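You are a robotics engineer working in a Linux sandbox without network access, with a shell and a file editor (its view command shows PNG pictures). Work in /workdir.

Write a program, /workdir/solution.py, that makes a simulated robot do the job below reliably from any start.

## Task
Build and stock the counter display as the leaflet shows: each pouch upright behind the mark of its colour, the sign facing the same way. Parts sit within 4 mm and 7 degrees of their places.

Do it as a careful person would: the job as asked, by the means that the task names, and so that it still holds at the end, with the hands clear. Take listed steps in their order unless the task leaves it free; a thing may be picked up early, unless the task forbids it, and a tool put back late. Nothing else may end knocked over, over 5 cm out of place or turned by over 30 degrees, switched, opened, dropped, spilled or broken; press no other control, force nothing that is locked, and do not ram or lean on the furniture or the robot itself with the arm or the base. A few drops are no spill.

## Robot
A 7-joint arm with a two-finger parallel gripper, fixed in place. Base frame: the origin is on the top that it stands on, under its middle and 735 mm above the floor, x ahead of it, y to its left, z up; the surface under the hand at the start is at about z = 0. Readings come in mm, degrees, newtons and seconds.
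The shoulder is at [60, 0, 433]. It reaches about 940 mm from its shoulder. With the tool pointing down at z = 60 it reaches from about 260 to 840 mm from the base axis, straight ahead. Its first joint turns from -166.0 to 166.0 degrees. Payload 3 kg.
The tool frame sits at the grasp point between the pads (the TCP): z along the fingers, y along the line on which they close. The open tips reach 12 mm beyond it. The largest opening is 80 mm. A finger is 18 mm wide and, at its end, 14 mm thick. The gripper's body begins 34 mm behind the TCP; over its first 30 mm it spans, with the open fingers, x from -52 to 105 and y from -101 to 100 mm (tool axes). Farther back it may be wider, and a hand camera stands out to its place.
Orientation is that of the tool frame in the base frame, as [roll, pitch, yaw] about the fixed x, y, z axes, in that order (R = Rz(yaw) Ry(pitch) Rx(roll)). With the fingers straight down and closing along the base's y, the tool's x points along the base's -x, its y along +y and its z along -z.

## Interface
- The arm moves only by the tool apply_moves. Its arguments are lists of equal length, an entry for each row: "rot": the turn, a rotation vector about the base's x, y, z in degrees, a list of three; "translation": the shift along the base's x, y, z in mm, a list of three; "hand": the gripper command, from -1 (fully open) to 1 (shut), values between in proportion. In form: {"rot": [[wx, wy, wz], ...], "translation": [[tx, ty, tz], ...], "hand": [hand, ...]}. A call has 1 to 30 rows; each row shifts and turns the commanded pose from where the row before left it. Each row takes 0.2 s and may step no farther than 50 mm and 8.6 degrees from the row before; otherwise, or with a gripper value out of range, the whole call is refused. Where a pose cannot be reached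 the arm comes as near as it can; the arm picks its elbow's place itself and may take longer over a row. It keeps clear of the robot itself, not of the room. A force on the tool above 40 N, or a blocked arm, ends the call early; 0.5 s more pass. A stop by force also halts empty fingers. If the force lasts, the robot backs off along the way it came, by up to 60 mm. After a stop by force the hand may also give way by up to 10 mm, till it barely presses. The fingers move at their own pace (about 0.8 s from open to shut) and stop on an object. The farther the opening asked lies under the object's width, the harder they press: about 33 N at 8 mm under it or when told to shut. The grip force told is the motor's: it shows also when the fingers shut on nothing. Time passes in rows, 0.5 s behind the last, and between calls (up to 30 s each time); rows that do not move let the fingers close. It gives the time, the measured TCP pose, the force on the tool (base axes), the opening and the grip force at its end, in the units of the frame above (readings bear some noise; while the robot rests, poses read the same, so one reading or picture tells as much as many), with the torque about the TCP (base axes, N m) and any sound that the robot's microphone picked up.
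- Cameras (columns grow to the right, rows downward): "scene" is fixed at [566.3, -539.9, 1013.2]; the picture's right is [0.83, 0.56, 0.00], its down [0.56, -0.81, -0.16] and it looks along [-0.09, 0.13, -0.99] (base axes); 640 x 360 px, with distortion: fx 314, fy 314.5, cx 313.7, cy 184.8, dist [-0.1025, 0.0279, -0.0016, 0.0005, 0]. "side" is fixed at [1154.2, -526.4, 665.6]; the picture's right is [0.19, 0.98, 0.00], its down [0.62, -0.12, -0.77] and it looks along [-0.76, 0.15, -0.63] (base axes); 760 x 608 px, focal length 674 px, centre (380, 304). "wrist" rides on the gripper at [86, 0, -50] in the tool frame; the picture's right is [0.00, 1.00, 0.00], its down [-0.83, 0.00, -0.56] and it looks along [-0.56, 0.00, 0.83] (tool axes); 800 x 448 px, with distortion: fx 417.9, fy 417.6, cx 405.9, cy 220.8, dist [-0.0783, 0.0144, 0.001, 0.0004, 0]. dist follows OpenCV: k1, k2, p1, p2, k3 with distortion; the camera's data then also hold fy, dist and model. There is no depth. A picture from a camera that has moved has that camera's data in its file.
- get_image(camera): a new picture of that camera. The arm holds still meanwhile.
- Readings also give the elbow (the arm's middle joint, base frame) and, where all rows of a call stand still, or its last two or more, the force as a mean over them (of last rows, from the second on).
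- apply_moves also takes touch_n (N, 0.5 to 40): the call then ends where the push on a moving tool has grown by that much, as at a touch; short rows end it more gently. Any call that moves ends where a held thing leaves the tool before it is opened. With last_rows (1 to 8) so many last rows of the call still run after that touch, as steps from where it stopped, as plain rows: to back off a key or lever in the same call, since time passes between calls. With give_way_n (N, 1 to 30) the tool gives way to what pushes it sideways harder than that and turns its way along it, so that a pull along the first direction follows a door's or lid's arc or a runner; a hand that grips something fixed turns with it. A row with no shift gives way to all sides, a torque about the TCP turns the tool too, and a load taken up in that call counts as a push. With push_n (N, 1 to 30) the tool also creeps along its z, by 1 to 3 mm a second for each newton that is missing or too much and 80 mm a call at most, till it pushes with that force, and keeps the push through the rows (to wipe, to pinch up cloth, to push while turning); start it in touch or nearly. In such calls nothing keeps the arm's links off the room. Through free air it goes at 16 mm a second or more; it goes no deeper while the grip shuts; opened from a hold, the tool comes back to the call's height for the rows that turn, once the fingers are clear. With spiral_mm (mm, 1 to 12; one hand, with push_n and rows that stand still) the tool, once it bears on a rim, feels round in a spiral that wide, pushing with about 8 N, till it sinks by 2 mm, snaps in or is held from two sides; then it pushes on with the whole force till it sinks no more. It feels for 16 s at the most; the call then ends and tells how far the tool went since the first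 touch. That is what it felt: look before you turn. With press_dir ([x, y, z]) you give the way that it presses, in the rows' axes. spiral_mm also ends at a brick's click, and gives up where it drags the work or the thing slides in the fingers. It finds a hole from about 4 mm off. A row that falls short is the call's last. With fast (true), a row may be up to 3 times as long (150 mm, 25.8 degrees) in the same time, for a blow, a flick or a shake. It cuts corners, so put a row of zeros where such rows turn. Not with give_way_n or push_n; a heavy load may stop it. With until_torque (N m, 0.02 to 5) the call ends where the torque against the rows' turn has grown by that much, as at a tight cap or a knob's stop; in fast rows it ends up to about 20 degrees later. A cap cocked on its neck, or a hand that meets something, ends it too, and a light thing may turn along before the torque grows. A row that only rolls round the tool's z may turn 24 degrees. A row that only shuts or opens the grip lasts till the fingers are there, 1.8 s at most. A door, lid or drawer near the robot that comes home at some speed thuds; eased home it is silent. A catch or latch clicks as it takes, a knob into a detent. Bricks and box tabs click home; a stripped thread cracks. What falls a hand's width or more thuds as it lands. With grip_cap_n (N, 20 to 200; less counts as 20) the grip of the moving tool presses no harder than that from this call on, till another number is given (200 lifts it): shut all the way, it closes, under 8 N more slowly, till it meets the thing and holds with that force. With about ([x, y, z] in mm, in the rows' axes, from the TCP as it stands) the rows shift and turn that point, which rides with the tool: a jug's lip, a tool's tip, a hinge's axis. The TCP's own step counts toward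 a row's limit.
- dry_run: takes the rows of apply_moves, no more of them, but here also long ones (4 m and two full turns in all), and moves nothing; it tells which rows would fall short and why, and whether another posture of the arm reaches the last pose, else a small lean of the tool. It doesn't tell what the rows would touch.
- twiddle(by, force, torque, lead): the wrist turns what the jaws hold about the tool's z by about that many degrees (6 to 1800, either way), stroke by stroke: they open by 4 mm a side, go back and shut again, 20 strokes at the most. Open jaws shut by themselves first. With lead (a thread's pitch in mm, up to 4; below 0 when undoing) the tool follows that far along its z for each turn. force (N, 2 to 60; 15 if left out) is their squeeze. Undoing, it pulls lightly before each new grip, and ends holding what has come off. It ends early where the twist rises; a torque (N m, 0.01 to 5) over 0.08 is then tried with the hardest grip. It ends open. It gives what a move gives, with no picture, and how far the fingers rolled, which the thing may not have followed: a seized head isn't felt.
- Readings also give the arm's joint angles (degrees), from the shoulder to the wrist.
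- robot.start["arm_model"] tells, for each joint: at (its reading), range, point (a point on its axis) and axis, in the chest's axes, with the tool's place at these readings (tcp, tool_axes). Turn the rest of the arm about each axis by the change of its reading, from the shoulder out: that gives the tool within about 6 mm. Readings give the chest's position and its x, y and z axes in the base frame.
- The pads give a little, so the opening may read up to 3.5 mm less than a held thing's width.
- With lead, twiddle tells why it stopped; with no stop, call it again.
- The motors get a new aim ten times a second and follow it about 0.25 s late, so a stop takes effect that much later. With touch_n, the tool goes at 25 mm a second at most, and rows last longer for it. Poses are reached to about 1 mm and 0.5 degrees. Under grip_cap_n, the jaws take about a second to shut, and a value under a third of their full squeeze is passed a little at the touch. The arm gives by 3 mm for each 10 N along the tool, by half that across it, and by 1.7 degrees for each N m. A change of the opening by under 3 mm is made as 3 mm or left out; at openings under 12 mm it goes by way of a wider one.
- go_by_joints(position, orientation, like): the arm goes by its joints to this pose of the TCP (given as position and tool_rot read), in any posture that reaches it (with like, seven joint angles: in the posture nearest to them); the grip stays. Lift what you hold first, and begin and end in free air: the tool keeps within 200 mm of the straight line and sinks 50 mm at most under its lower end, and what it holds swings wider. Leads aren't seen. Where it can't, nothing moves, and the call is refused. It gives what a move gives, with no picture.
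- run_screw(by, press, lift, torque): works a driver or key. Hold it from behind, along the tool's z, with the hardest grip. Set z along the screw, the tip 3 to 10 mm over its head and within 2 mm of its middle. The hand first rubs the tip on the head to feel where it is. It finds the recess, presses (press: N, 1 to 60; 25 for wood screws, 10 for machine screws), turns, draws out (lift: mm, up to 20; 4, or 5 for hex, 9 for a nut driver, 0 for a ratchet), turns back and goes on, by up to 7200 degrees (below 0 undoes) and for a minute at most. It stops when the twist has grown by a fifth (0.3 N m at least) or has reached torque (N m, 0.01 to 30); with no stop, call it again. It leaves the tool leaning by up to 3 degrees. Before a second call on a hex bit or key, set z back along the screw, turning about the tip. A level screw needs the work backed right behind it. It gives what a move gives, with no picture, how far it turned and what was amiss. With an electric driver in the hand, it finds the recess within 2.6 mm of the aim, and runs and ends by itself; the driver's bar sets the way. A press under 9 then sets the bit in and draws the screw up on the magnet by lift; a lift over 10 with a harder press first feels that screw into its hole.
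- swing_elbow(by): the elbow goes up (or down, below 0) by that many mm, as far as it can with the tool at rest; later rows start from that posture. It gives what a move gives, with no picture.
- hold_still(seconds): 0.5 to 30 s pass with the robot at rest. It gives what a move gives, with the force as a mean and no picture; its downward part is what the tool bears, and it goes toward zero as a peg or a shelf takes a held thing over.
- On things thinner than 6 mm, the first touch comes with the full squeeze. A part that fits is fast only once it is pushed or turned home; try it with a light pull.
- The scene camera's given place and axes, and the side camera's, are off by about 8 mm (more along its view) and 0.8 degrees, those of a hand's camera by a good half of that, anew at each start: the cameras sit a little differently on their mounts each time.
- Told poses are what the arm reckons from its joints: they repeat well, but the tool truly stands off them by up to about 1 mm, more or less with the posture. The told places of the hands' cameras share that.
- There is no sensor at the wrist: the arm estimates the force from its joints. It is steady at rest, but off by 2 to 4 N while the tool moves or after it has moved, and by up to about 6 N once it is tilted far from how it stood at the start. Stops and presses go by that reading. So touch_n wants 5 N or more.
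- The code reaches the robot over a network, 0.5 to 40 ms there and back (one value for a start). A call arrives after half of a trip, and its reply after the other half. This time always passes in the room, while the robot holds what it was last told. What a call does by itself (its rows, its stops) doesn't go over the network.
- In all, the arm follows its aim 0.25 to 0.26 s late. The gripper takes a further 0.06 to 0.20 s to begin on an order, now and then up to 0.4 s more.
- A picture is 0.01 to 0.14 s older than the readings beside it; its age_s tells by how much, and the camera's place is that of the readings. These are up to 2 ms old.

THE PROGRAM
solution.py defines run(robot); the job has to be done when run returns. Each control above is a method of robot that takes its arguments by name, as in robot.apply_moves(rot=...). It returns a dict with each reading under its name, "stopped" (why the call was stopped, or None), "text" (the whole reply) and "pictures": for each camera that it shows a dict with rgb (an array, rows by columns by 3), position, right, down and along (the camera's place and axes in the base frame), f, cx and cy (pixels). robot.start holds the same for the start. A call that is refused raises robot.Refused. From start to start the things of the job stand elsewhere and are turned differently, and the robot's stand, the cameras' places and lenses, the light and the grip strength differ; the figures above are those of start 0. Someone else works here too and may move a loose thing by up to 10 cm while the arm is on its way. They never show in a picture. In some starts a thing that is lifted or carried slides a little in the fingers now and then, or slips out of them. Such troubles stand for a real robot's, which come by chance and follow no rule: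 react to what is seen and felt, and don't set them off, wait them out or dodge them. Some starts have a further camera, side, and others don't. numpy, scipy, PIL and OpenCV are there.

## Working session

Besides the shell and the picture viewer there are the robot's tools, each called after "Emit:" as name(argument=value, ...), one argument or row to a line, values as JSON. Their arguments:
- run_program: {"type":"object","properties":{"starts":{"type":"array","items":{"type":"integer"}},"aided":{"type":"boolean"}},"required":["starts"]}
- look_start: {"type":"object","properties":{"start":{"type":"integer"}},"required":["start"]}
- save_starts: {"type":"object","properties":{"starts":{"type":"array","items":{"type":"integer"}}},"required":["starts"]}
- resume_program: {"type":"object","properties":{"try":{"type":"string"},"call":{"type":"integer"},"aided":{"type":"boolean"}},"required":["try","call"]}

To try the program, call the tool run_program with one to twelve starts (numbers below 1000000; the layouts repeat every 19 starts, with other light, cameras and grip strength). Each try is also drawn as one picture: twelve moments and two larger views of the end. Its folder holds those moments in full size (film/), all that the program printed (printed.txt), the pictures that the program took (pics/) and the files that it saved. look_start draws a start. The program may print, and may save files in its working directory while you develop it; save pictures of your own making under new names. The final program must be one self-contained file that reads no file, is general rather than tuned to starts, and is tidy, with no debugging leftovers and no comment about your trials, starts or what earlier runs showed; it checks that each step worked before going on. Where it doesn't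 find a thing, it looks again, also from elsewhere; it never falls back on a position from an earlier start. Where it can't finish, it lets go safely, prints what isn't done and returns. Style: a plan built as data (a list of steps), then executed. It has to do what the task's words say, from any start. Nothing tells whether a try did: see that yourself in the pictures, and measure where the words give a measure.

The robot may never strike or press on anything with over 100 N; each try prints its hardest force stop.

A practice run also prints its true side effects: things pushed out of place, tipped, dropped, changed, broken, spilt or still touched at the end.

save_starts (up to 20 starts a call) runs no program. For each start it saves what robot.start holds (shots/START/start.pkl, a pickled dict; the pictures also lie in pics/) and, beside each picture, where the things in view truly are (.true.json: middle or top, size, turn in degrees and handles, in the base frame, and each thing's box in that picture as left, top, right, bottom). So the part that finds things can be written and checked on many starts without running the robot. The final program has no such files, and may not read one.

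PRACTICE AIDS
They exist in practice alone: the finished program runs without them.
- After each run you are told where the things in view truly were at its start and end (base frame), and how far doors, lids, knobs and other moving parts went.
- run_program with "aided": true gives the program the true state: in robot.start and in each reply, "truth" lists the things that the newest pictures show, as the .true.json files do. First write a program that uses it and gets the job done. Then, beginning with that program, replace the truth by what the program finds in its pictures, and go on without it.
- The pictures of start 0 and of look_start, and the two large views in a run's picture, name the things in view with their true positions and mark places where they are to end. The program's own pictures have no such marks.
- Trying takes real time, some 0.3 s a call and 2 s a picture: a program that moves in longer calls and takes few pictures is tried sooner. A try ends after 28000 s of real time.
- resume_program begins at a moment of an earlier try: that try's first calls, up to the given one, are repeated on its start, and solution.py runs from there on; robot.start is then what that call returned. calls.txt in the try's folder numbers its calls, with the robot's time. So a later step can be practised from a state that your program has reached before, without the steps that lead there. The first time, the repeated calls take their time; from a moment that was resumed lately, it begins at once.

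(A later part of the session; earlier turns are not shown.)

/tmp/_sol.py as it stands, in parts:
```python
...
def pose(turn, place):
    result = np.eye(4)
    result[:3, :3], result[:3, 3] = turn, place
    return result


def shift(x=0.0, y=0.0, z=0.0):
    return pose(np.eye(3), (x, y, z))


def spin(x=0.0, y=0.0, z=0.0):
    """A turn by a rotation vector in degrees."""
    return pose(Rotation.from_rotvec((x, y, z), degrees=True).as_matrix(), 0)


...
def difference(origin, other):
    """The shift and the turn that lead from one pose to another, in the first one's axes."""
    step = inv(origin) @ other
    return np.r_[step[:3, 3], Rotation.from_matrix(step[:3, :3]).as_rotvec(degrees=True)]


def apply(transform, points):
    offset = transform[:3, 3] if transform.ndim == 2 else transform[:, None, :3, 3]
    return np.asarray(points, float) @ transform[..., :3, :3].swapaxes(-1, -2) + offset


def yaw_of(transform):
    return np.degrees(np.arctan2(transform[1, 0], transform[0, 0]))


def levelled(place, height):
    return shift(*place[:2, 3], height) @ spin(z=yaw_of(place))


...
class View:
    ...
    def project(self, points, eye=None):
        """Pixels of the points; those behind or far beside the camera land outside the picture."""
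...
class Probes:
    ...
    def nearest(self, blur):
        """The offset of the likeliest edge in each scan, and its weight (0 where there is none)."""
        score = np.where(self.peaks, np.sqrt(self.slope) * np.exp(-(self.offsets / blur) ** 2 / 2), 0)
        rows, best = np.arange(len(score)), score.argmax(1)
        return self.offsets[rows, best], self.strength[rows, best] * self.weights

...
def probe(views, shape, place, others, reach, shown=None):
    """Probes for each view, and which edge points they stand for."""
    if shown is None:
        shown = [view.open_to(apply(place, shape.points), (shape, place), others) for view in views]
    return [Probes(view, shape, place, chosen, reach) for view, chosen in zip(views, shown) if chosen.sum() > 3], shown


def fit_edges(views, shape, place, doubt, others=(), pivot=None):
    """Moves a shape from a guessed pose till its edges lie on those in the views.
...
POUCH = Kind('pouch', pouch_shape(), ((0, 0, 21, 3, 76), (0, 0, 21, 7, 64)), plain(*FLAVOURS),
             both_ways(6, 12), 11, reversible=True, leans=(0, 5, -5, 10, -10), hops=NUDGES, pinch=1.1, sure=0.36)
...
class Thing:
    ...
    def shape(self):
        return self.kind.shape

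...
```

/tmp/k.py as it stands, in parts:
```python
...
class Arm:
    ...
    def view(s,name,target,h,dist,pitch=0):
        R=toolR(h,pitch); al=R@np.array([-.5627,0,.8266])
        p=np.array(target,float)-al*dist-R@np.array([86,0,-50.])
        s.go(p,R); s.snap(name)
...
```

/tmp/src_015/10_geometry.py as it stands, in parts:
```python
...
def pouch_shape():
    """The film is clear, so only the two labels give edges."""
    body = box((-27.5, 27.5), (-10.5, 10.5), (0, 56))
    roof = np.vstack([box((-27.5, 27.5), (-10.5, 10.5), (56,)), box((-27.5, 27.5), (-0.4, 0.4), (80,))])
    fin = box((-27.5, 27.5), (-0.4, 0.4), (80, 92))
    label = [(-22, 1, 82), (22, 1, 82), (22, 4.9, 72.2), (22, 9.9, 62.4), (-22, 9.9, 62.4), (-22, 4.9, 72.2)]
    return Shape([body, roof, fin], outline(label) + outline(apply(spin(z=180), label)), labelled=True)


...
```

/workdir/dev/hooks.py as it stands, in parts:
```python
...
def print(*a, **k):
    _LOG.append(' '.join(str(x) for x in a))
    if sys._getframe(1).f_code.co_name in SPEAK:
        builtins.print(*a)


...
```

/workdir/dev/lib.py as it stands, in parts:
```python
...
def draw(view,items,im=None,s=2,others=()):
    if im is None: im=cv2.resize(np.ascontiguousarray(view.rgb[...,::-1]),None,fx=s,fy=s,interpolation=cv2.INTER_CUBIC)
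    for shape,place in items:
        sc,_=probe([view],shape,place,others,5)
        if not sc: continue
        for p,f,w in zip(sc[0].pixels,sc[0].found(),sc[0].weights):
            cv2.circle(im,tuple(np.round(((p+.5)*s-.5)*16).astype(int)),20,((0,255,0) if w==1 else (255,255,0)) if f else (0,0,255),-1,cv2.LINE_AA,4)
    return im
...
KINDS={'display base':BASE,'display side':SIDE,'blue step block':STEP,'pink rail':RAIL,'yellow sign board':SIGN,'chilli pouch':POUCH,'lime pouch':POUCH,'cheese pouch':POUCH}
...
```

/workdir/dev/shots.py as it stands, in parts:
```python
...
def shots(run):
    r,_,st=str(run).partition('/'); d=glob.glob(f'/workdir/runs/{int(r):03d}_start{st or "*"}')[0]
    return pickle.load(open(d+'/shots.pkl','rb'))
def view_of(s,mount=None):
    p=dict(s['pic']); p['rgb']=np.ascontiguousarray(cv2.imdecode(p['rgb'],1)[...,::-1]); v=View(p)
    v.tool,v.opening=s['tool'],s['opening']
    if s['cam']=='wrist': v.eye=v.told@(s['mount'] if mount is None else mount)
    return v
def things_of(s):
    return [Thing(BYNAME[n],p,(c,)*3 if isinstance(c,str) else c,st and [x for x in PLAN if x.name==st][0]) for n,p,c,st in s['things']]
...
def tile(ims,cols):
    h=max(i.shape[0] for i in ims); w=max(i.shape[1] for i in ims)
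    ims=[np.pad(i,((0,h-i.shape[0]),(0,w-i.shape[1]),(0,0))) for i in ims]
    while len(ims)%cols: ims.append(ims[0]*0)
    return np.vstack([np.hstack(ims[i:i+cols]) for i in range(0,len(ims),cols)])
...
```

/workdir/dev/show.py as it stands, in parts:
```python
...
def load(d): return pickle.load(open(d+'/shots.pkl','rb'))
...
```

```bash
cd /workdir; python3 dev/pouchpath.py 16/4 16/5 16/6 16/15 16/16 16/11 | cut -c1-200 | sed 's/| T\(-\?[0-9]\{2,\}\|[ -][0-9]\{2,\}\)[^|]*//g'; cat > dev/judged.py <<'EOF'
import sys; sys.path.insert(0,'/workdir/dev')
from shots import *
for run in sys.argv[1:]:
    S=shots(run); s=S[-1]; last=S[-3:]
    T={(t['name'],tuple(t['centre'])):t for q in last for t in (q['truth'] or []) if t['name'] in KINDS}.values()
    b=[t for t in T if t['name']=='display base'][0]; E=[p for n,p,c,st in s['things'] if n=='base'][0]
    B=shift(*b['centre'][:2])@spin(z=yaw_of(E)); out=[]
    for th in things_of(s):
        if th.kind is POUCH and th.step:
            t=min([t for t in T if KINDS[t['name']] is POUCH],key=lambda t:np.linalg.norm(th.middle-t['centre']))
            e=apply(inv(E),th.middle)-apply(shift(*th.step.seat),POUCH.shape.middle); tr=apply(inv(B),t['centre'])-apply(shift(*th.step.seat),POUCH.shape.middle)
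            out.append(f"{e[0]:4.1f}/{tr[0]:4.1f},{e[1]:4.1f}/{tr[1]:4.1f}")
    print(run,' | '.join(out))
EOF
python3 dev/judged.py 16/0 16/1 16/2 16/3 16/4 16/5 16/6 16/11 16/15 16/16
```

```text
16/4
79  | T -1.1 E -0.4 b  0.2 | T  0.1 E  0.0 b  0.3 | T -0.1 E -0.2 b  0.4 | after T -0.1  heading -0
88  | T  0.4 E  0.3 b  0.2 | T  0.5 E  0.4 b  0.2 | T -0.6 E  0.4 b  0.2 | after T -0.6  heading -0
98  | T -0.9 E  0.3 b  0.2 | T -1.0 E -0.0 b -0.0 | T -0.1 E  0.1 b  0.2 | T -0.1 E  1.0 b  0.2 | after T  0.8  heading -0
107  | T  3.5 E  0.6 b -0.0 | T  3.4 E  0.3 b -0.0 | T  2.3 E -0.2 b  0.3 | after T  3.3  heading 0
119  | T  0.6 E  0.1 b  0.5 | T  0.8 E  0.3 b  0.4 | T  0.9 E  0.6 b  0.1 | after T  0.9  heading 0
128  | T  0.2 E -0.1 b  0.0 | T  0.3 E  0.0 b -0.1 | T  0.3 E -0.6 b  0.1 | after T -0.7  heading 0
16/5
78  | T  3.1 E  0.6 b  0.4 | T  1.7 E  0.2 b  0.2 | T  3.1 E  0.8 b  0.7 | after T  3.1  heading 0
87  | T -0.9 E  0.3 b  0.3 | T -0.8 E  0.3 b  0.3 | T -0.8 E -0.0 b  0.4 | after T -0.8  heading 180
96  | T  0.2 E -0.1 b  0.2 | T  0.2 E  0.0 b  0.3 | T  0.9 E  0.1 b  0.5 | after T  0.9  heading 0
105  | T  0.7 E -0.3 b  0.2 | T  1.5 E  0.3 b  0.3 | T  1.5 E -0.6 b  0.7 | after T  0.0  heading 0
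114  | T -0.4 E -0.4 b  0.1 | T -0.3 E -0.3 b  0.5 | T -0.3 E -0.1 b  0.4 | after T -0.3  heading -180
123  | T -0.0 E  0.3 b  0.1 | T -0.7 E  0.5 b  0.1 | T  0.0 E  0.0 b  0.4 | after T -0.0  heading 180
16/6
80  | T -2.1 E -0.3 b -0.9 | T -2.4 E -0.2 b -0.5 | T -2.4 E -0.3 b -0.4 | after T -2.4  heading -0
89  | T -2.7 E -0.3 b -0.4 | T -1.7 E -0.3 b -0.7 | T -2.0 E  0.2 b -0.3 | after T -1.1  heading -0
98  | T -2.0 E  0.2 b -0.6 | T -2.3 E -0.0 b -1.2 | T -2.3 E -0.3 b -1.0 | after T -2.3  heading -0
107  | T -2.7 E  0.1 b -0.8 | T -1.4 E -0.0 b -0.1 | T -2.1 E -0.2 b -0.1 | after T -2.1  heading 0
116  | T -1.4 E -0.1 b -0.2 | T -0.8 E -0.1 b -0.5 | T -0.7 E  0.6 b -0.4 | after T -0.7  heading 0
125  | T -0.7 E -0.5 b -0.4 | T -1.4 E -0.1 b -1.0 | T -1.3 E -0.0 b -0.3 | after T -1.3  heading -0
16/15
78  | T  1.4 E  0.6 b -1.7 | T  1.4 E -0.4 b -0.4 | T  2.2 E  0.7 b -0.5 | after T  2.2  heading 0
126  | T -1.4 E  0.2 b -0.9 | T -2.1 E -0.1 b -0.9 | T -1.1 E  0.6 b -0.8 | T -1.4 E  0.0 b -0.8 | T  1.8 E  3.2 b -0.8 | T -5.0 E -2.7 b -0.9 | T  0.1 E  2.5 b -0.8 | T -4.5 E -2.6 b -1.0 | T  4.0 E 
135  | T  0.2 E -0.1 b -1.3 | T -0.6 E  0.1 b -1.5 | T  0.1 E  0.3 b -1.4 | after T  0.1  heading -180
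144  | T -2.2 E -0.3 b -1.4 | T -1.7 E -0.0 b -0.4 | T -0.7 E  0.7 b -0.4 | after T -0.9  heading -180
153  | T  0.6 E  0.5 b -0.5 | T -0.8 E -0.3 b -0.5 | T -0.1 E  0.2 b -0.4 | after T -0.1  heading -180
162  | T -0.8 E -0.1 b -0.7 | T -1.5 E -0.1 b -0.9 | T -0.8 E  1.1 b -0.7 | after T -0.8  heading -180
16/16
79  | T -2.6 E  0.4 b -1.6 | T -2.2 E -0.1 b -1.4 | T -2.2 E  0.0 b -1.6 | after T -2.2  heading 180
88  | T -1.8 E  0.0 b -1.4 | T -1.4 E  0.1 b -1.5 | T -0.9 E  0.5 b -1.8 | after T -1.8  heading -180
97  | T -1.9 E  0.3 b -1.7 | T -1.9 E -0.1 b -1.6 | T -1.9 E -0.4 b -1.5 | after T -2.8  heading -180
106  | T -2.1 E  0.3 b -1.8 | T -2.2 E -0.1 b -1.6 | T -1.2 E  0.5 b -1.3 | after T -1.6  heading 180
115  | T -1.7 E  0.2 b -1.3 | T -2.1 E -0.2 b -1.3 | T -1.7 E -0.1 b -1.3 | after T -1.7  heading 180
124  | T -1.3 E  0.0 b -1.6 | T -1.7 E -0.3 b -1.4 | T -1.8 E -0.3 b -1.3 | after T -1.7  heading 180
16/11
86  | T  0.5 E -0.1 b -0.5 | T  0.5 E  0.1 b -1.1 | T  0.5 E  0.0 b -1.0 | after T  0.3  heading -180
95  | T  0.8 E  0.4 b -0.4 | T -0.4 E -0.3 b -0.7 | T  0.6 E  0.1 b -1.1 | after T  0.6  heading -180
104  | T -0.2 E -0.1 b -0.6 | T -0.2 E  0.2 b -0.9 | T -1.4 E -0.7 b -1.0 | after T -1.4  heading -180
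124  | T -1.0 E  0.4 b -0.6 | T -0.5 E  0.5 b -0.4 | T -0.4 E  0.1 b -0.3 | after T -0.4  heading 180
134  | T -0.1 E  0.1 b -0.4 | T  0.9 E -0.0 b -0.4 | T -0.3 E -0.3 b -0.4 | T  1.1 E  0.8 b -0.5 | after T  2.1  heading -180
143  | T -1.9 E -0.2 b -0.5 | T -1.9 E -0.1 b -0.6 | T -1.7 E  0.3 b -0.5 | after T -1.7  heading 180
16/0  0.1/-0.6,-1.9/-1.5 |  0.3/-0.2,-2.2/-0.9 | -0.4/-0.7,-1.7/-0.5 |  0.2/ 0.2,-0.7/-0.8 |  1.5/ 0.8, 0.0/-1.2 | -0.4/ 0.2,-1.2/-0.7
16/1 -0.0/ 1.0,-2.0/-1.8 | -1.6/-1.6,-0.2/-2.2 |  0.0/ 1.7,-1.7/-1.2 | -1.2/-0.6,-0.4/-1.0 |  1.3/ 1.9,-0.7/-1.2 | -1.0/ 0.1,-0.7/-0.4
16/2 -1.6/-1.4,-0.7/-0.5 | -2.2/-0.1, 0.7/ 0.2 | -0.2/ 0.2,-0.3/ 0.7 | -1.4/-0.7,-0.2/-0.3 |  0.0/-0.4, 0.5/ 0.3 | -0.9/-1.0, 0.1/ 0.6
16/3 -1.1/-1.2, 0.2/ 0.6 | -0.1/ 1.1, 0.4/ 0.8 | -1.5/-0.7,-0.8/-0.1 | -0.1/-0.6, 1.0/ 1.8 | -0.4/-0.2,-0.6/ 0.8 | -2.1/-2.3, 0.2/ 1.3
16/4 -0.5/-0.1, 1.0/ 1.0 | -0.3/-0.6,-0.1/ 1.2 |  0.2/ 0.8,-0.1/ 1.1 |  2.0/ 3.3,-0.0/ 0.3 |  0.5/ 0.9, 0.3/ 1.7 | -0.7/-0.7, 0.3/ 2.0
16/5  2.1/ 3.1, 0.4/ 0.7 | -0.8/-0.9, 0.3/ 0.2 |  0.1/ 0.9, 0.1/-0.3 | -0.1/ 0.1,-0.5/ 0.0 | -0.4/-0.3, 0.9/ 0.2 | -0.3/-0.0, 0.7/ 1.2
16/6 -2.3/-2.4,-0.5/-0.1 | -1.0/-1.1, 0.9/ 1.1 | -1.2/-2.3,-0.9/ 0.5 | -2.1/-2.1,-0.3/-0.5 | -0.1/-0.7, 0.4/ 0.7 | -1.3/-1.3,-0.3/ 1.3
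16/11 -0.1/ 0.3,-0.9/-2.1 | -0.2/ 0.6,-0.7/-1.0 | -0.9/-1.4,-1.3/-1.4 | -0.4/-0.4,-0.9/-1.6 |  1.1/ 2.1,-1.0/ 0.1 | -1.9/-1.7,-0.3/ 1.0
16/15  1.6/ 0.2, 1.3/ 0.4 | -1.8/-3.1,-0.1/-0.5 |  0.5/ 0.2,-0.1/ 1.2 | -0.1/-1.0, 0.6/ 1.2 |  0.1/-0.2, 0.6/ 0.3 | -0.0/-0.8,-0.1/ 1.0
16/16 -1.6/-2.2, 0.0/ 0.2 | -0.3/-1.8, 0.8/ 0.8 | -1.7/-2.8, 0.1/ 1.1 | -0.5/-1.6, 0.5/ 1.5 | -0.8/-1.7, 1.8/ 1.3 | -0.6/-1.8, 0.3/ 1.1
```

```bash
cd /workdir; sed -n '/select front left/,/select front middle/p' runs/016_start4/log.txt | cut -c1-170 | head -12;  sed -n '/select back left/,/select back middle/p' runs/016_start5/log.txt | cut -c1-170 | head -12; cat > /tmp/t.py <<'EOF'
import sys; sys.path.insert(0,'/workdir/dev')
from shots import *
ims=[]
for run,ns in (('16/4',(100,101,102)),('16/5',(71,72,73))):
    S=shots(run); after=S[ns[-1]+1]
    for n in ns:
        s=S[n]; v=view_of(s); T=things_of(S[ns[-1]])
        p=apply(after['tool']@inv(after['held'][1]),POUCH.shape.middle)
        th=min([t for t in T if t.kind is POUCH],key=lambda t:np.linalg.norm((t.middle-p)[:2]))
        im=draw(v,[(th.shape,th.pose)],None,3,[o for o in T if o is not th])
        c=(v.project(apply(th.pose,[(0,0,70)]))[0]*3).astype(int)
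        im=np.pad(im,((300,300),(300,300),(0,0)))[c[1]+50:c[1]+550,c[0]+40:c[0]+560]
        ims.append(im)
cv2.imwrite('/tmp/v.png',tile(ims,3))
EOF
python3 /tmp/t.py
```

```text
[513] t=835.3 select front left pouch
    grasp [ 0.  0. 93.] z [ 0.  0. -1.] x [-1.  0. -0.] lean 0 cost 2.3 at [ 67.03 427.18   5.99] seat [-59.1 -25.   30. ] cpu 3.6
[513] t=835.3 take
    fit fit ['pouch'] v[100, 101] d=[ 0.76  0.2  -0.71  0.06  0.06 -0.36] s=0.97 n=69 ends=0.95
    fit fit ['pouch'] v[102] d=[-0.3  -0.12 -0.35 -0.05 -0.19 -0.  ] s=0.67 n=60 ends=0.41
    held lime pouch v103 off [ 1.76  0.26 -0.21] tilt 0 o=0.9
[534] t=873.8 seat front left pouch
    held lime pouch v104 off [2.58 0.55 0.7 ] tilt 0 o=0.9
    fit fit ['base'] v[104] d=[ 0.02  0.39 -0.31 -0.    0.08  0.06] s=0.98 n=121 ends=0.96
    held lime pouch v105 off [ 2.87 -0.18 -0.2 ] tilt 0 o=0.9
    fit fit ['base'] v[105] d=[ 0.32 -0.45 -0.05  0.03 -0.03 -0.07] s=0.98 n=117 ends=0.96
    held lime pouch v106 off [ 2.17 -0.19  0.7 ] tilt 0 o=0.9
[345] t=619.0 select back left pouch
    grasp [ 0.    0.   94.14] z [-0.14  0.   -0.99] x [-0.99  0.    0.14] lean -5 cost 4.0 at [240.02 240.89   5.95] seat [-59.1   9.   64. ] cpu 4.5
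[345] t=619.0 take
    fit fit ['pouch'] v[71, 72] d=[-0.06 -0.13 -0.15 -0.03 -0.07 -0.54] s=0.79 n=82 ends=0.53
    fit fit ['pouch'] v[73] d=[ 0.04  0.62  0.03 -0.06  0.05 -0.09] s=0.74 n=72 ends=0.92
    held lime pouch v74 off [ 1.82 -0.13 -0.03] tilt 5 o=1.3
[365] t=655.8 seat back left pouch
    held lime pouch v75 off [ 1.21 -0.56  0.54] tilt 0 o=1.3
    fit fit ['base'] v[75] d=[-0.21 -0.33 -0.36 -0.12  0.    0.05] s=0.77 n=165 ends=0.53
    held lime pouch v76 off [1.27 0.08 0.64] tilt 0 o=1.3
    fit fit ['base'] v[76] d=[ 0.51  0.33 -0.76 -0.02  0.01 -0.03] s=0.96 n=138 ends=0.90
    held lime pouch v77 off [ 1.47 -0.21  0.13] tilt 0 o=1.3
```

View /tmp/v.png

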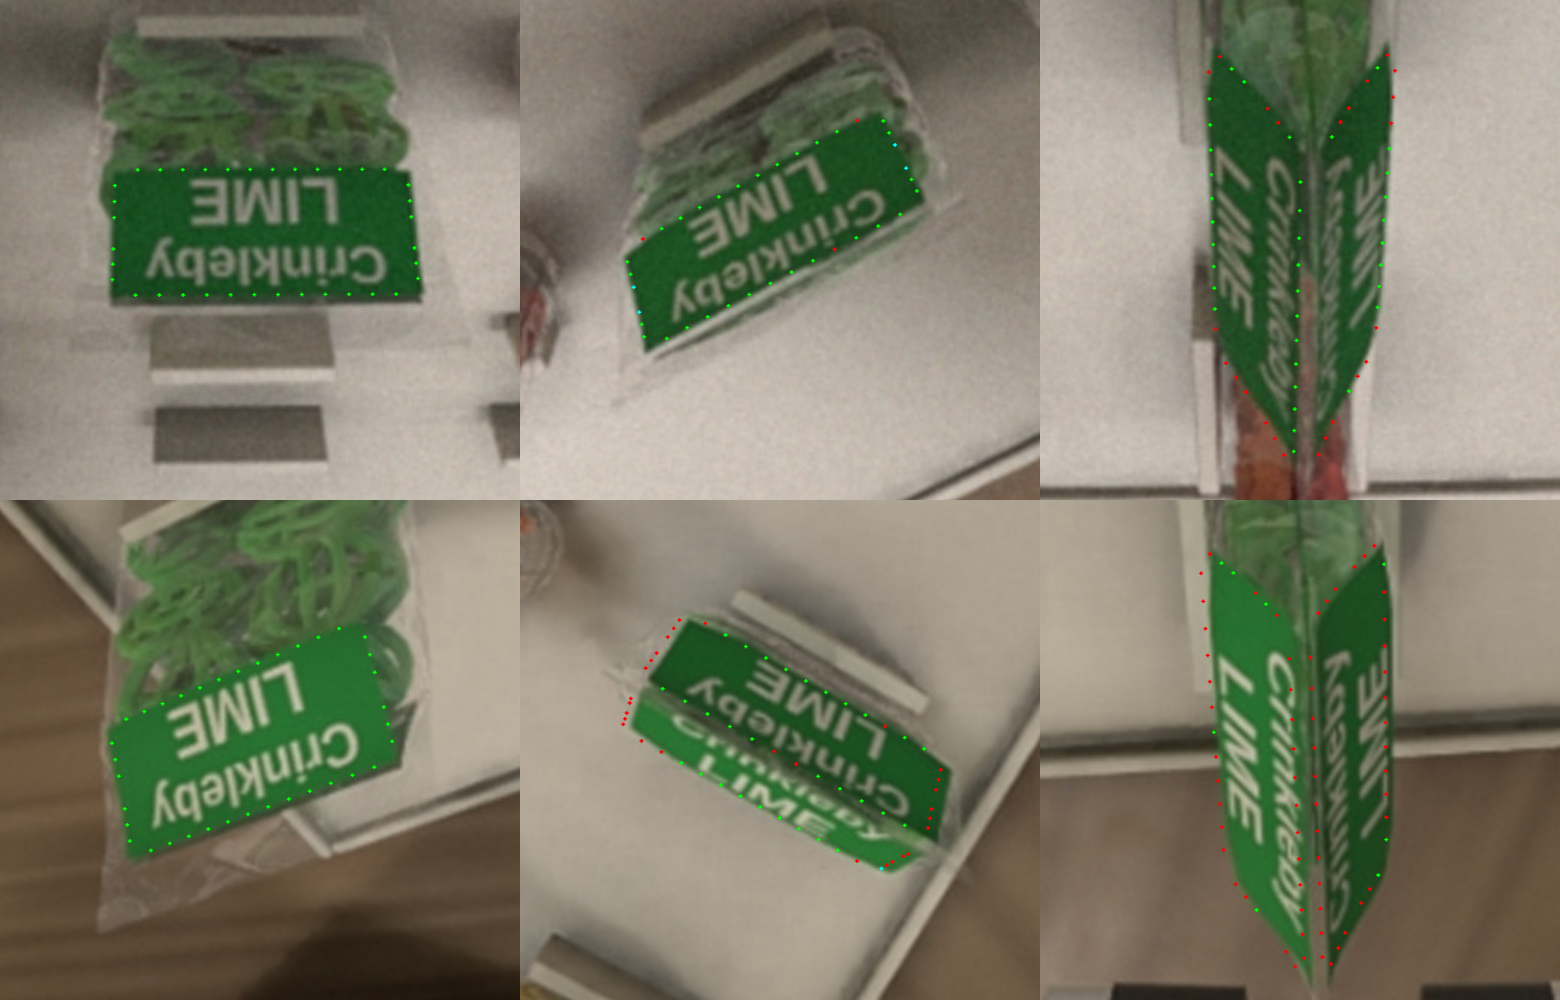

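```bash
cd /workdir; cat > dev/pouchreg.py <<'EOF'
import sys; sys.path.insert(0,'/workdir/dev')
from shots import *
rows=[]
for run in sys.argv[1:]:
    S=shots(run)
    for i,s in enumerate(S):
        if not(s['held'] and s['held'][0]=='pouch' and s['stack'][1]=='take'): continue
        grip=s['held'][1]; errs=[]; inh=[]
        for q in S[i+1:i+4]:
            if not q['held'] or 'sight' not in q['stack']: break
            b=[t for t in q['truth'] if t['name']=='display base']; E=[p for n,p,c,st in q['things'] if n=='base'][0]
            if not b: continue
            B=shift(*b[0]['centre'][:2])@spin(z=yaw_of(E)); pl=q['tool']@inv(grip); want=apply(pl,POUCH.shape.middle)
            t=min([t for t in q['truth'] if KINDS.get(t['name']) is POUCH],key=lambda t:np.linalg.norm(want-t['centre']))
            e=apply(inv(B),t['centre'])-apply(inv(E),want)
            errs.append((inv(E)@pl)[:3,:3].T@e)
        if len(errs)<3: continue
        for q in S[i:i+3]:
            pl=q['tool']@inv(grip)
            f=fit_edges([view_of(q)],POUCH.shape,pl,(2,1.2,.7,.3,.3,.3),things_of(q),shift(z=80)); d=difference(pl@shift(z=80),f.pose@shift(z=80)); inh.append((*d[:3],f.support,f.count,f.ends))
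        a=S[i-1]; T=things_of(a); p=apply(s['tool']@inv(grip),POUCH.shape.middle)
        th=min([t for t in T if t.kind is POUCH],key=lambda t:np.linalg.norm((t.middle-p)[:2])); pl=levelled(th.pose,6)
        f=fit_edges([view_of(a)],POUCH.shape,pl,(2,1.2,.4,.3,.3,.7),[o for o in T if o is not th],shift(z=80)); d=difference(pl@shift(z=80),f.pose@shift(z=80))
        sg=np.sign(grip[0,0]); e=np.mean(errs,0); inh=np.array(inh)
        rows.append((sg*e[0],sg*d[0],*(sg*inh[:,0]),e[2],e[1],inh[2,1]))
        print(run,i,s['held'][2][0][:3],f"err {sg*e[0]:5.1f} z{e[2]:5.1f} | across {sg*d[0]:5.1f} {f.ends:.1f}| hand",*[f"{sg*r[0]:5.1f} z{r[2]:4.1f} {r[3]:.1f}/{r[4]:.0f}/{r[5]:.1f}" for r in inh],flush=True)
np.save('/tmp/reg_'+sys.argv[1].replace('/','_'),rows)
EOF
(python3 dev/pouchreg.py 16/0 16/1 16/2 16/3 16/4 16/5 > /tmp/a.txt &
python3 dev/pouchreg.py 16/6 16/11 16/15 16/16 16/17 16/18 > /tmp/b.txt; wait); cat /tmp/a.txt /tmp/b.txt | head -40; python3 - <<'EOF'
import numpy as np
r=np.vstack([np.load('/tmp/reg_16_0.npy'),np.load('/tmp/reg_16_6.npy')]); np.set_printoptions(precision=2,suppress=True)
print(r.mean(0),r.std(0)); print(np.corrcoef(r.T)[0]); print(np.corrcoef(r.T)[6])
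for k in (1,2,3,4):
    x=r[:,k]-np.median(r[:,k]); print(k,[round(np.std(r[:,0]-g*x.clip(-2.5,2.5)),2) for g in (0,.5,1)])
EOF
```

```text
16/0 78 gre err   0.0 z  0.1 | across   1.4 0.8| hand   0.6 z 0.2 0.7/38/0.6   1.5 z 0.1 0.6/38/0.9   1.8 z 0.0 0.6/38/0.9
16/0 87 yel err   0.0 z -0.4 | across   1.8 0.6| hand   2.2 z-0.1 0.8/36/0.0   1.3 z-0.6 0.8/36/0.0   1.0 z-0.5 0.7/34/0.0
16/0 96 red err   0.4 z -0.7 | across   0.7 0.9| hand   2.0 z 0.4 0.7/38/0.6   1.1 z 0.4 0.7/38/0.7   1.5 z 0.0 0.5/38/0.5
16/0 105 gre err   0.0 z -0.1 | across   1.2 0.8| hand   0.6 z 0.3 0.6/38/0.5  -0.2 z-0.3 0.5/38/0.7  -1.7 z 0.3 0.4/34/0.4
16/0 114 yel err   1.3 z -0.6 | across   1.3 0.7| hand   2.0 z 0.3 0.7/32/0.6   2.9 z-0.3 0.6/34/0.7   2.9 z 0.1 0.7/34/0.6
16/0 123 red err   0.6 z  0.4 | across   1.6 0.9| hand   1.7 z 0.4 0.6/36/0.5   1.6 z 0.1 0.7/36/0.6   1.1 z 0.1 0.7/36/0.7
16/1 75 gre err   1.0 z -0.5 | across   0.9 0.8| hand   0.9 z 0.0 0.7/34/0.6   1.6 z-0.0 0.9/35/0.7   1.7 z 0.1 0.8/36/0.8
16/1 84 yel err   1.4 z -0.3 | across   1.4 0.8| hand   2.0 z-0.1 0.6/36/0.5   2.9 z-0.4 0.6/38/0.7   2.7 z-0.3 0.7/39/0.5
16/1 93 red err   1.7 z -0.1 | across   1.5 0.9| hand   1.8 z-0.0 0.7/35/0.8   2.9 z-0.0 0.8/40/0.7   2.8 z-0.1 0.7/36/0.8
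16/1 102 gre err   2.4 z -0.6 | across   1.7 0.9| hand   2.4 z-0.3 0.7/37/0.7   3.2 z-0.5 0.8/38/0.7   3.0 z-0.4 0.8/39/0.7
16/1 133 gre err   0.2 z  0.4 | across   0.8 0.1| hand   0.9 z-0.2 0.4/38/0.8   1.6 z-0.2 0.5/35/0.8   1.4 z-0.2 0.4/37/0.7
16/1 142 yel err   1.9 z -0.0 | across   1.0 0.8| hand   2.1 z 0.2 0.7/36/0.6   2.5 z-0.0 0.7/37/0.6   3.0 z 0.1 0.8/39/0.8
16/1 163 yel err   1.7 z -0.1 | across   0.4 0.1| hand   1.7 z 0.0 0.4/51/0.5   1.9 z 0.4 0.8/51/0.8   1.9 z 0.1 0.7/51/0.8
16/1 202 red err   0.0 z  0.3 | across   1.6 0.9| hand   1.5 z 0.2 0.9/30/0.7   2.7 z-0.2 0.6/33/0.5   2.6 z-0.3 0.6/33/0.6
16/2 74 gre err  -1.2 z -0.9 | across   1.9 0.6| hand   1.3 z-0.1 0.7/34/0.8   0.6 z-0.2 0.7/34/0.8   0.7 z-0.1 0.4/34/0.5
16/2 83 yel err   0.8 z  0.1 | across   2.1 0.8| hand   1.5 z-0.1 0.6/22/0.6   1.6 z-0.2 0.7/22/0.7   1.8 z-0.2 0.6/22/0.6
16/2 92 red err  -0.2 z -0.4 | across   2.0 0.8| hand   1.5 z 0.2 0.6/34/0.7  -0.2 z 0.0 0.5/34/0.7   0.3 z-0.0 0.4/34/0.7
16/2 101 gre err  -1.6 z -0.4 | across   1.4 0.7| hand   0.9 z-0.4 0.8/36/0.8   0.2 z-0.1 0.8/36/0.9  -0.0 z-0.2 0.6/36/0.5
16/2 110 yel err  -1.0 z  0.1 | across   1.5 0.6| hand   1.2 z 0.1 0.7/36/0.5  -0.1 z 0.1 0.7/36/0.7   0.4 z 0.1 0.7/36/0.7
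16/2 119 red err  -1.0 z -0.0 | across   1.8 0.8| hand   1.2 z 0.2 0.7/36/0.7   0.1 z 0.1 0.4/36/0.7   0.0 z 0.1 0.6/36/0.9
16/3 74 gre err  -1.9 z -0.3 | across  -0.2 0.6| hand  -0.6 z 0.0 0.8/26/0.8  -1.4 z-0.1 0.7/28/0.7  -1.3 z 0.1 0.6/28/0.8
16/3 83 yel err   0.4 z -0.3 | across   2.5 0.6| hand   2.7 z 0.2 0.8/40/0.0   1.2 z-0.6 0.5/40/0.0   1.4 z-0.6 0.6/40/0.0
16/3 92 red err  -0.8 z  0.1 | across   1.2 0.8| hand   0.7 z 0.2 0.7/29/0.8   0.1 z 0.1 0.8/28/0.7   0.5 z 0.2 0.8/28/0.7
16/3 101 gre err  -1.4 z  0.6 | across   0.7 0.7| hand  -0.2 z-0.1 0.7/31/0.8  -0.5 z-0.2 0.8/30/0.6  -0.3 z 0.1 0.8/30/0.8
16/3 110 yel err  -0.8 z  0.4 | across   1.3 0.5| hand   0.9 z 0.2 0.6/33/0.5   0.6 z 0.2 0.7/31/0.6   0.1 z 0.1 0.6/31/0.6
16/3 119 red err  -1.5 z  0.3 | across   1.6 0.9| hand   0.6 z 0.3 0.7/31/0.7   0.4 z 0.4 0.8/31/0.6  -0.5 z 0.2 0.6/31/0.6
16/4 75 gre err   0.2 z  0.1 | across   1.3 0.7| hand   0.4 z-0.0 0.6/31/0.7   0.6 z-0.1 0.6/33/0.8   1.0 z-0.1 0.4/33/0.8
16/4 84 yel err   0.2 z  0.2 | across   2.0 0.7| hand   1.7 z 0.2 0.8/33/0.6   1.3 z 0.1 0.8/32/0.9   1.5 z-0.5 0.7/33/0.8
16/4 93 red err   0.8 z -0.8 | across   1.7 0.7| hand   2.3 z 0.1 0.7/34/0.8   2.4 z 0.1 0.8/34/0.7   2.7 z 0.1 0.7/34/0.6
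16/4 103 gre err  -2.8 z  0.0 | across   1.3 0.6| hand   0.8 z 0.0 0.8/33/0.7  -1.4 z 0.1 0.7/30/0.9  -1.5 z 0.2 0.4/30/0.8
16/4 115 yel err  -0.4 z  0.2 | across   1.2 0.7| hand   1.6 z-0.1 0.8/33/0.8   0.8 z 0.0 0.8/31/0.8   1.1 z-0.2 0.7/33/0.8
16/4 124 red err  -0.5 z  0.3 | across   1.3 0.7| hand   0.6 z 0.2 0.8/31/0.8   1.0 z 0.5 0.8/31/0.7   0.7 z 0.4 0.8/31/0.7
16/5 74 gre err  -2.1 z  0.1 | across  -0.2 0.9| hand  -0.1 z 0.2 0.7/30/0.7  -1.1 z 0.1 0.4/30/0.7  -1.2 z 0.0 0.4/30/0.8
16/5 83 yel err  -1.0 z  0.6 | across   0.9 0.8| hand  -0.8 z-0.2 0.7/32/0.7  -0.0 z-0.1 0.7/31/0.6   0.3 z-0.3 0.5/31/0.6
16/5 92 red err  -0.4 z -0.2 | across   0.8 1.0| hand   0.6 z 0.2 0.8/30/0.8   0.5 z 0.2 0.8/32/0.8   0.7 z 0.0 0.7/30/0.8
16/5 101 gre err  -1.4 z -0.9 | across   1.0 0.7| hand   1.6 z-0.0 0.7/36/0.5   0.7 z-0.3 0.6/36/0.8  -2.4 z 0.3 0.4/30/0.5
16/5 110 yel err  -0.1 z  0.6 | across   1.5 0.9| hand   0.8 z 0.2 0.7/33/0.7   1.6 z 0.6 0.7/36/0.4   0.9 z-0.2 0.6/34/0.6
16/5 119 red err  -0.5 z  0.5 | across   1.6 0.8| hand   0.8 z 0.0 0.7/34/0.6   1.6 z 0.4 0.7/36/0.6   0.5 z 0.1 0.6/34/0.8
16/6 76 gre err   2.0 z -0.8 | across   1.8 0.7| hand   1.9 z-0.4 0.6/36/0.5  -2.2 z 0.2 0.3/32/0.5  -0.3 z 0.1 0.2/32/0.2
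16/6 85 yel err   2.0 z  0.1 | across   1.3 0.8| hand   1.4 z-0.1 0.6/38/0.7   1.6 z-0.3 0.6/38/0.6   2.8 z-0.3 0.5/38/0.3
[-0.21  1.28  1.16  0.89  0.76 -0.01 -0.21 -0.2 ] [1.29 0.52 0.81 1.27 1.4  0.45 1.02 1.02]
[ 1.    0.35  0.54  0.68  0.8  -0.41 -0.03 -0.03]
[-0.03  0.03  0.02 -0.06 -0.08 -0.09  1.    0.82]
1 [np.float64(1.29), np.float64(1.22), np.float64(1.21)]
2 [np.float64(1.29), np.float64(1.13), np.float64(1.09)]
3 [np.float64(1.29), np.float64(0.97), np.float64(0.98)]
4 [np.float64(1.29), np.float64(0.84), np.float64(0.79)]
```

```bash
cd /workdir; cat > /tmp/t.py <<'EOF'
import sys; sys.path.insert(0,'/workdir/dev')
from shots import *
# per-edge residuals of the label in mm (outward positive), z held at the floor, from the two askance views
res={}
for run in ('16/0','16/2','16/3','16/4','16/5','16/6','16/16'):
    S=shots(run)
    for i,s in enumerate(S):
        if not(s['held'] and s['held'][0]=='pouch' and s['stack'][1]=='take'): continue
        T=things_of(S[i-1]); p=apply(s['tool']@inv(s['held'][1]),POUCH.shape.middle)
        th=min([t for t in T if t.kind is POUCH],key=lambda t:np.linalg.norm((t.middle-p)[:2])); O=[o for o in T if o is not th]
        V=[view_of(S[i-3]),view_of(S[i-2])]
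        f=fit_edges(V,POUCH.shape,levelled(th.pose,6),(1.5,1.5,3,.1,.1,.7),O)
        res.setdefault('z',[]).append(f.pose[2,3]-6)
        sc,shown=probe(V,POUCH.shape,f.pose,O,4)
        for q,ch in zip(sc,shown):
            off,w=q.nearest(1.5); num=POUCH.shape.edge_numbers[ch]%6
            px=np.linalg.norm(apply(f.pose,[0,0,70])-q.view.eye[:3,3])/418
            for n in range(6):
                m=(num==n)&(w>.2)
                if m.sum()>1: res.setdefault(n,[]).append(np.median(off[m])*px)
for k,v in res.items(): print(k,len(v),np.median(v).round(2),np.std(v).round(2))
EOF
python3 /tmp/t.py
```

```text
z 42 -0.54 0.49
0 84 0.03 0.12
1 84 0.26 0.39
2 84 0.32 0.37
3 84 0.24 0.25
4 84 0.08 0.38
5 84 0.03 0.38
```

```bash
cd /workdir; python3 - <<'EOF'
def sub(f,a,b,n=1):
    s=open(f).read(); assert s.count(a)>=1,(f,a); open(f,'w').write(s.replace(a,b) if n==0 else s.replace(a,b,n))
sub('src/10_geometry.py',"    label = [(-22, 1, 82), (22, 1, 82), (22, 4.9, 72.2), (22, 9.9, 62.4), (-22, 9.9, 62.4), (-22, 4.9, 72.2)]",
"    end = [(22.3, 1, 81.3), (22.3, 4.9, 71.4), (22.3, 9.9, 61.5)]\n    label = [(-22.3, 1, 81.3)] + end + [(-x, y, z) for x, y, z in end[:0:-1]]")
EOF
cat > dev/pouchreg.py <<'EOF'
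import sys; sys.path.insert(0,'/workdir/dev')
from shots import *
rows=[]
for run in sys.argv[1:]:
    S=shots(run)
    for i,s in enumerate(S):
        if not(s['held'] and s['held'][0]=='pouch' and s['stack'][1]=='take'): continue
        grip=s['held'][1]; errs=[]; inh=[]
        for q in S[i+1:i+4]:
            if not q['held'] or 'sight' not in q['stack']: break
            b=[t for t in q['truth'] if t['name']=='display base']; E=[p for n,p,c,st in q['things'] if n=='base'][0]
            if not b: continue
            B=shift(*b[0]['centre'][:2])@spin(z=yaw_of(E)); pl=q['tool']@inv(grip); want=apply(pl,POUCH.shape.middle)
            t=min([t for t in q['truth'] if KINDS.get(t['name']) is POUCH],key=lambda t:np.linalg.norm(want-t['centre']))
            e=apply(inv(B),t['centre'])-apply(inv(E),want)
            errs.append((inv(E)@pl)[:3,:3].T@e)
        if len(errs)<3: continue
        sg=np.sign(grip[0,0]); e=np.mean(errs,0)
        for q in S[i+1:i+3]:
          for zd in (.5,4):
            pl=q['tool']@inv(grip)
            f=fit_edges([view_of(q)],POUCH.shape,pl,(1.3,1.2,zd,.3,.3,.3),things_of(q),shift(z=80)); d=difference(pl@shift(z=80),f.pose@shift(z=80)); inh.append((sg*d[0],d[1],d[2],f.support,f.count,f.ends))
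        inh=np.array(inh)
        rows.append(np.r_[sg*e[0],e[1],e[2],inh.ravel()])
        if abs(e[2])>1.5 or abs(inh[2,0]-sg*e[0])>1.8: print(run,i,s['held'][2][0][:3],f"err {sg*e[0]:5.1f} z{e[2]:5.1f} ",*[f"|{r[0]:5.1f} z{r[2]:4.1f} {r[3]:.2f}/{r[4]:.0f}/{r[5]:.1f}" for r in inh],flush=True)
np.save('/tmp/reg_'+sys.argv[1].replace('/','_'),rows)
EOF
(python3 dev/pouchreg.py 16/0 16/1 16/2 16/3 16/4 16/5 15/7 15/9 15/10 12/8 > /tmp/a.txt &
python3 dev/pouchreg.py 16/6 16/11 16/15 16/16 16/17 16/18 15/12 15/13 15/14 > /tmp/b.txt; wait); cat /tmp/a.txt /tmp/b.txt | head -40; python3 - <<'EOF'
import numpy as np
r=np.vstack([np.load('/tmp/reg_16_0.npy'),np.load('/tmp/reg_16_6.npy')]); np.set_printoptions(precision=2,suppress=True)
r=r[abs(r[:,2])<1.5]; h=r[:,3:].reshape(len(r),4,6); print(len(r),r[:,:3].mean(0),r[:,:3].std(0))
for k in range(4): print(k,'mean',h[:,k].mean(0),'std',h[:,k].std(0),'resid',(r[:,:2]-h[:,k,:2]).std(0),'max',abs(r[:,0]-h[:,k,0]).max().round(1))
x=(h[:,0,0]+h[:,2,0])/2; print((r[:,0]-x).std())
EOF
```

```text
15/7 110 yel err  -4.3 z -0.3  | -1.9 z 0.3 0.60/30/0.4 | -0.1 z 2.8 0.74/31/0.6 | -2.5 z 0.3 0.70/30/0.6 |  0.4 z 3.9 0.68/31/0.8
15/7 129 gre err  -3.9 z -1.3  | -2.5 z 0.3 0.33/24/0.4 | -1.0 z 2.4 0.54/26/0.6 | -0.2 z 0.0 0.29/28/0.3 | -0.2 z 0.7 0.29/28/0.5
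15/9 77 yel err  -1.2 z -0.6  |  1.0 z-0.6 0.58/38/0.0 | -0.2 z-1.1 0.66/38/0.0 |  1.1 z-0.4 0.67/36/0.0 |  0.8 z-0.6 0.73/37/0.0
15/10 108 red err  -1.7 z -3.1  |  0.5 z-0.1 0.64/22/0.8 | -0.8 z-1.6 0.68/22/0.5 |  1.1 z-0.3 0.68/22/0.6 |  0.3 z-1.1 0.73/22/0.7
12/8 75 y err  -0.9 z -5.1  |  2.0 z-0.2 0.68/40/0.7 |  0.9 z-2.3 0.72/40/0.8 |  1.7 z-0.1 0.75/40/0.9 |  1.1 z-1.4 0.72/40/0.8
16/6 85 yel err   2.0 z  0.1  |  0.8 z-0.2 0.58/36/0.7 | -0.1 z-1.2 0.58/36/0.7 | -0.7 z 0.3 0.50/34/0.2 | -0.3 z 0.7 0.50/34/0.2
16/6 103 gre err   2.1 z -0.4  | -0.4 z 0.1 0.34/32/0.3 |  0.3 z 0.9 0.35/34/0.3 |  0.0 z-0.0 0.33/36/0.4 | -0.0 z-0.2 0.32/34/0.4
16/15 74 gre err  -1.4 z -0.6  | -2.0 z 0.1 0.53/36/0.7 | -1.6 z 1.4 0.47/36/0.5 | -3.4 z 0.2 0.31/36/0.2 | -0.9 z-3.4 0.39/39/0.1
15/13 63 gre err  -1.7 z  0.0  | -0.1 z 0.1 0.56/32/0.0 |  0.1 z 0.5 0.44/32/0.0 |  0.2 z-0.1 0.38/32/0.0 | -0.1 z-0.3 0.38/32/0.0
15/13 103 yel err  -0.7 z -0.8  |  0.7 z-0.3 0.65/38/0.0 |  0.5 z-0.4 0.70/38/0.0 |  1.2 z-0.6 0.63/38/0.0 | -0.0 z-1.4 0.78/38/0.0
15/14 75 yel err  -2.7 z  0.6  | -0.0 z 0.9 0.83/35/0.0 |  1.2 z 1.4 0.82/35/0.0 | -0.6 z 0.8 0.69/35/0.0 |  0.3 z 1.1 0.71/35/0.0
106 [-0.46 -0.24 -0.04] [1.36 1.02 0.47]
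0 mean [-0.09 -0.22  0.07  0.56 34.81  0.55] std [1.05 1.01 0.21 0.12 4.83 0.25] resid [0.83 0.6 ] max 2.7
1 mean [ 0.43 -0.23  0.82  0.61 34.85  0.55] std [0.81 1.03 1.41 0.14 4.97 0.25] resid [1.28 0.66] max 4.2
2 mean [-0.13 -0.24  0.07  0.53 34.7   0.55] std [1.1  0.99 0.21 0.14 4.98 0.25] resid [0.9  0.57] max 3.6
3 mean [ 0.24 -0.24  0.52  0.55 34.7   0.54] std [0.65 1.05 1.49 0.15 5.03 0.25] resid [1.33 0.7 ] max 4.7
0.8075418806577882
```

```bash
cd /workdir; F='fit fit \[.\(base\|side\|rail\|step\)\|lead\|spot_display'; sed -n '/select back left/,/Setback/p' runs/016_start15/log.txt | grep -v "$F" | cut -c1-165 | head -40; echo; grep -n -B12 -A3 "Setback: the pouch is not where" runs/016_start11/log.txt | grep -v "$F"| cut -c1-165; grep -n -B14 "EVENT.*v100" runs/016_start11/log.txt | head -16 | cut -c1-165
```

```text
[353] t=604.9 select back left pouch
    grasp [12.   0.  95.5] z [-0.37  0.   -0.93] x [-0.93  0.    0.37] lean 0 cost 5.5 at [210.22 223.39   6.24] seat [-59.1   9.   64. ] cpu 4.5
[353] t=604.9 take
    fit fit ['pouch'] v[71, 72] d=[-0.48  0.83 -0.61  0.08  0.03  0.62] s=0.71 n=82 ends=0.46
    fit fit ['pouch'] v[73] d=[-0.34  0.46 -0.14 -0.02 -0.17  0.41] s=0.69 n=64 ends=0.94
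    held lime pouch v74 off [ 0.61 -1.44 -0.4 ] tilt 0 o=1.0
[375] t=642.7 seat back left pouch
    held lime pouch v75 off [2.04 0.81 0.1 ] tilt 0 o=1.0
    held lime pouch v76 off [ 2.26  0.76 -0.1 ] tilt 0 o=1.0
    held lime pouch v77 off [ 2.18  0.63 -0.  ] tilt 0 o=1.0
[390] t=668.7 release
[392] t=670.9 inspect
    fit judge ['pouch'] v[78, 79] d=[ 1.55  1.28 -0.16 -1.18  0.55 -0.6 ] s=0.84 n=51 ends=0.74
[402] t=689.9 select back middle pouch
    grasp [ 0.    0.   94.92] z [ 0.26  0.   -0.97] x [-0.97  0.   -0.26] lean 0 cost 4.2 at [316.82 103.82   6.54] seat [ 0.  9. 64.] cpu 4.3
[402] t=689.9 take
    fit fit ['pouch'] v[80, 81] d=[-0.36 -0.11  0.2  -0.05  0.02 -0.65] s=0.60 n=82 ends=0.47
    fit fit ['pouch'] v[82] d=[-0.1   0.57 -0.06 -0.02 -0.04 -0.35] s=0.65 n=72 ends=0.20
    held cheese pouch v83 off [ 1.43 -0.09  0.62] tilt 0 o=1.1
[423] t=729.3 seat back middle pouch
    held cheese pouch v84 off [ 0.89 -1.04  1.12] tilt 0 o=1.1
    held cheese pouch v85 off [ 0.89 -0.55  1.52] tilt 0 o=1.1
  [438] apply_moves t=746.2 p=[548.8, -3.3, 239.7] F=[0.2, 0.7, 8.3] o=1.1 j=[-2, 9, 0, 140, 30, 31, -104] stop=stopped in row 5: the force on the tool changed by as
    held cheese pouch v86 off [ 1.   -1.33  1.41] tilt 1 o=1.1
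  [445] apply_moves t=751.7 p=[550.1, -3.7, 240.7] F=[-0.2, -1.2, 6.8] o=1.1 j=[-2, 9, 0, 140, 29, 32, -104] stop=stopped in row 5: the force on the tool changed by 
    held cheese pouch v87 off [ 0.78 -0.61  1.02] tilt 0 o=1.1
  [453] apply_moves t=758.2 p=[548.9, -7.1, 240.9] F=[-1.1, 0.1, 5.3] o=1.1 j=[-3, 9, 0, 140, 30, 32, -105] stop=stopped in row 6: the force on the tool changed by a
    held cheese pouch v88 off [ 0.98 -0.83  0.81] tilt 1 o=1.1
EVENT     moved v88 call 455 lime pouch [564.0, 50.0, 107.0] yaw -104.0 tilt 3 from [564.0, 51.0, 107.0] yaw -104.0
  [459] apply_moves t=763.4 p=[548.8, -0.6, 241.6] F=[-0.9, -0.4, 5.1] o=1.1 j=[-2, 9, 0, 140, 30, 31, -104] stop=stopped in row 6: the force on the tool changed by 
    held cheese pouch v89 off [ 1.58 -0.91  1.32] tilt 1 o=1.1
  [465] apply_moves t=768.1 p=[547.9, -5.9, 242.8] F=[-0.2, 1.1, 5.1] o=1.1 j=[-3, 8, 0, 140, 29, 32, -104] stop=stopped in row 4: the force on the tool changed by a
    held cheese pouch v90 off [ 1.66 -1.18  0.73] tilt 0 o=1.1
  [472] apply_moves t=773.7 p=[550.9, -1.1, 243.4] F=[-0.7, 0.9, 5.3] o=1.1 j=[-3, 9, 0, 140, 29, 32, -104] stop=stopped in row 5: the force on the tool changed by a
    held cheese pouch v91 off [ 1.15 -0.76  1.42] tilt 1 o=1.1
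  [478] apply_moves t=778.8 p=[548.0, -8.8, 243.9] F=[-0.7, -0.6, 4.1] o=1.1 j=[-3, 8, 0, 140, 29, 32, -104] stop=stopped in row 5: the force on the tool changed by 
    held cheese pouch v92 off [ 1.01 -0.62  0.82] tilt 1 o=1.1
  [483] apply_moves t=783.2 p=[550.5, 2.5, 243.2] F=[-1.3, 0.5, 3.3] o=1.1 j=[-2, 9, 1, 140, 29, 31, -103] stop=stopped in row 5: the force on the tool changed by as
    held cheese pouch v93 off [ 1.36 -0.52  0.52] tilt 1 o=1.1
Setback: the back middle pouch will not go in

217-    held chilli pouch v102 off [-0.38  0.23  0.35] tilt 0 o=1.3
219-    held chilli pouch v103 off [-0.24  0.2   0.29] tilt 0 o=1.3
221-[514] t=865.8 release
222-[516] t=868.0 inspect
224-    fit judge ['pouch'] v[104, 105] d=[ 0.93  2.02  0.46 -0.01 -0.21  0.06] s=0.84 n=51 ends=0.93
225-[526] t=881.5 select front left pouch
226-    grasp [ 6.    0.   97.64] z [ 0.14  0.   -0.99] x [-0.99  0.   -0.14] lean -5 cost 6.0 at [337.79   8.56   5.57] seat [-59.1 -25.   25. ] cpu 4.8
227-[526] t=881.5 take
228-    fit fit ['pouch'] v[106, 107] d=[-2.01  2.25 -0.23 -0.06 -0.03 -0.16] s=0.23 n=82 ends=0.17
229:Setback: the pouch is not where it was
230-[536] t=905.2 survey
196-    held cheese pouch v93 off [0.58 0.13 0.38] tilt 0 o=1.3
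197-    fit fit ['base'] v[93] d=[-0.43 -0.17 -0.4  -0.02  0.09  0.02] s=0.99 n=106 ends=0.96
198-    held cheese pouch v94 off [ 1.44 -0.15 -0.02] tilt 0 o=1.3
199-    fit fit ['base'] v[94] d=[ 0.23  0.09 -0.65 -0.07  0.06 -0.05] s=0.99 n=173 ends=0.93
200-[466] t=788.2 release
201-[468] t=790.4 inspect
202-    fit fit ['base'] v[95, 96] d=[ 0.24  0.25 -0.26  0.01 -0.09  0.03] s=0.84 n=372 ends=0.88
203-    fit judge ['pouch'] v[95, 96] d=[ 0.57 -0.81  0.85 -0.31  0.13 -0.45] s=0.61 n=64 ends=0.69
204-[478] t=803.6 select back right pouch
205-    grasp [ 6.    0.   95.86] z [-0.48  0.   -0.87] x [-0.87  0.    0.48] lean -10 cost 14.4 at [258.75   7.51   6.32] seat [59.1  9.  64. ] cpu 4.6
206-[478] t=803.6 take
207-    fit fit ['pouch'] v[97, 98] d=[ 0.45  2.46  0.14 -0.17  0.04 -0.4 ] s=0.68 n=82 ends=0.72
208-    fit fit ['pouch'] v[99] d=[-0.13  0.28  0.03  0.04 -0.07  0.07] s=0.87 n=37 ends=0.84
209-    held chilli pouch v100 off [-0.65  0.25  0.61] tilt 8 o=1.3
210:EVENT     moved v100 call 499 chilli pouch [327.0, -71.0, 52.0] yaw 92.0 tilt 0 from [339.0, -72.0, 52.0] yaw 91.0
211:EVENT     moved v100 call 499 lime pouch [326.0, 9.0, 52.0] yaw 90.0 tilt 0 from [337.0, 8.0, 52.0] yaw 91.0
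```

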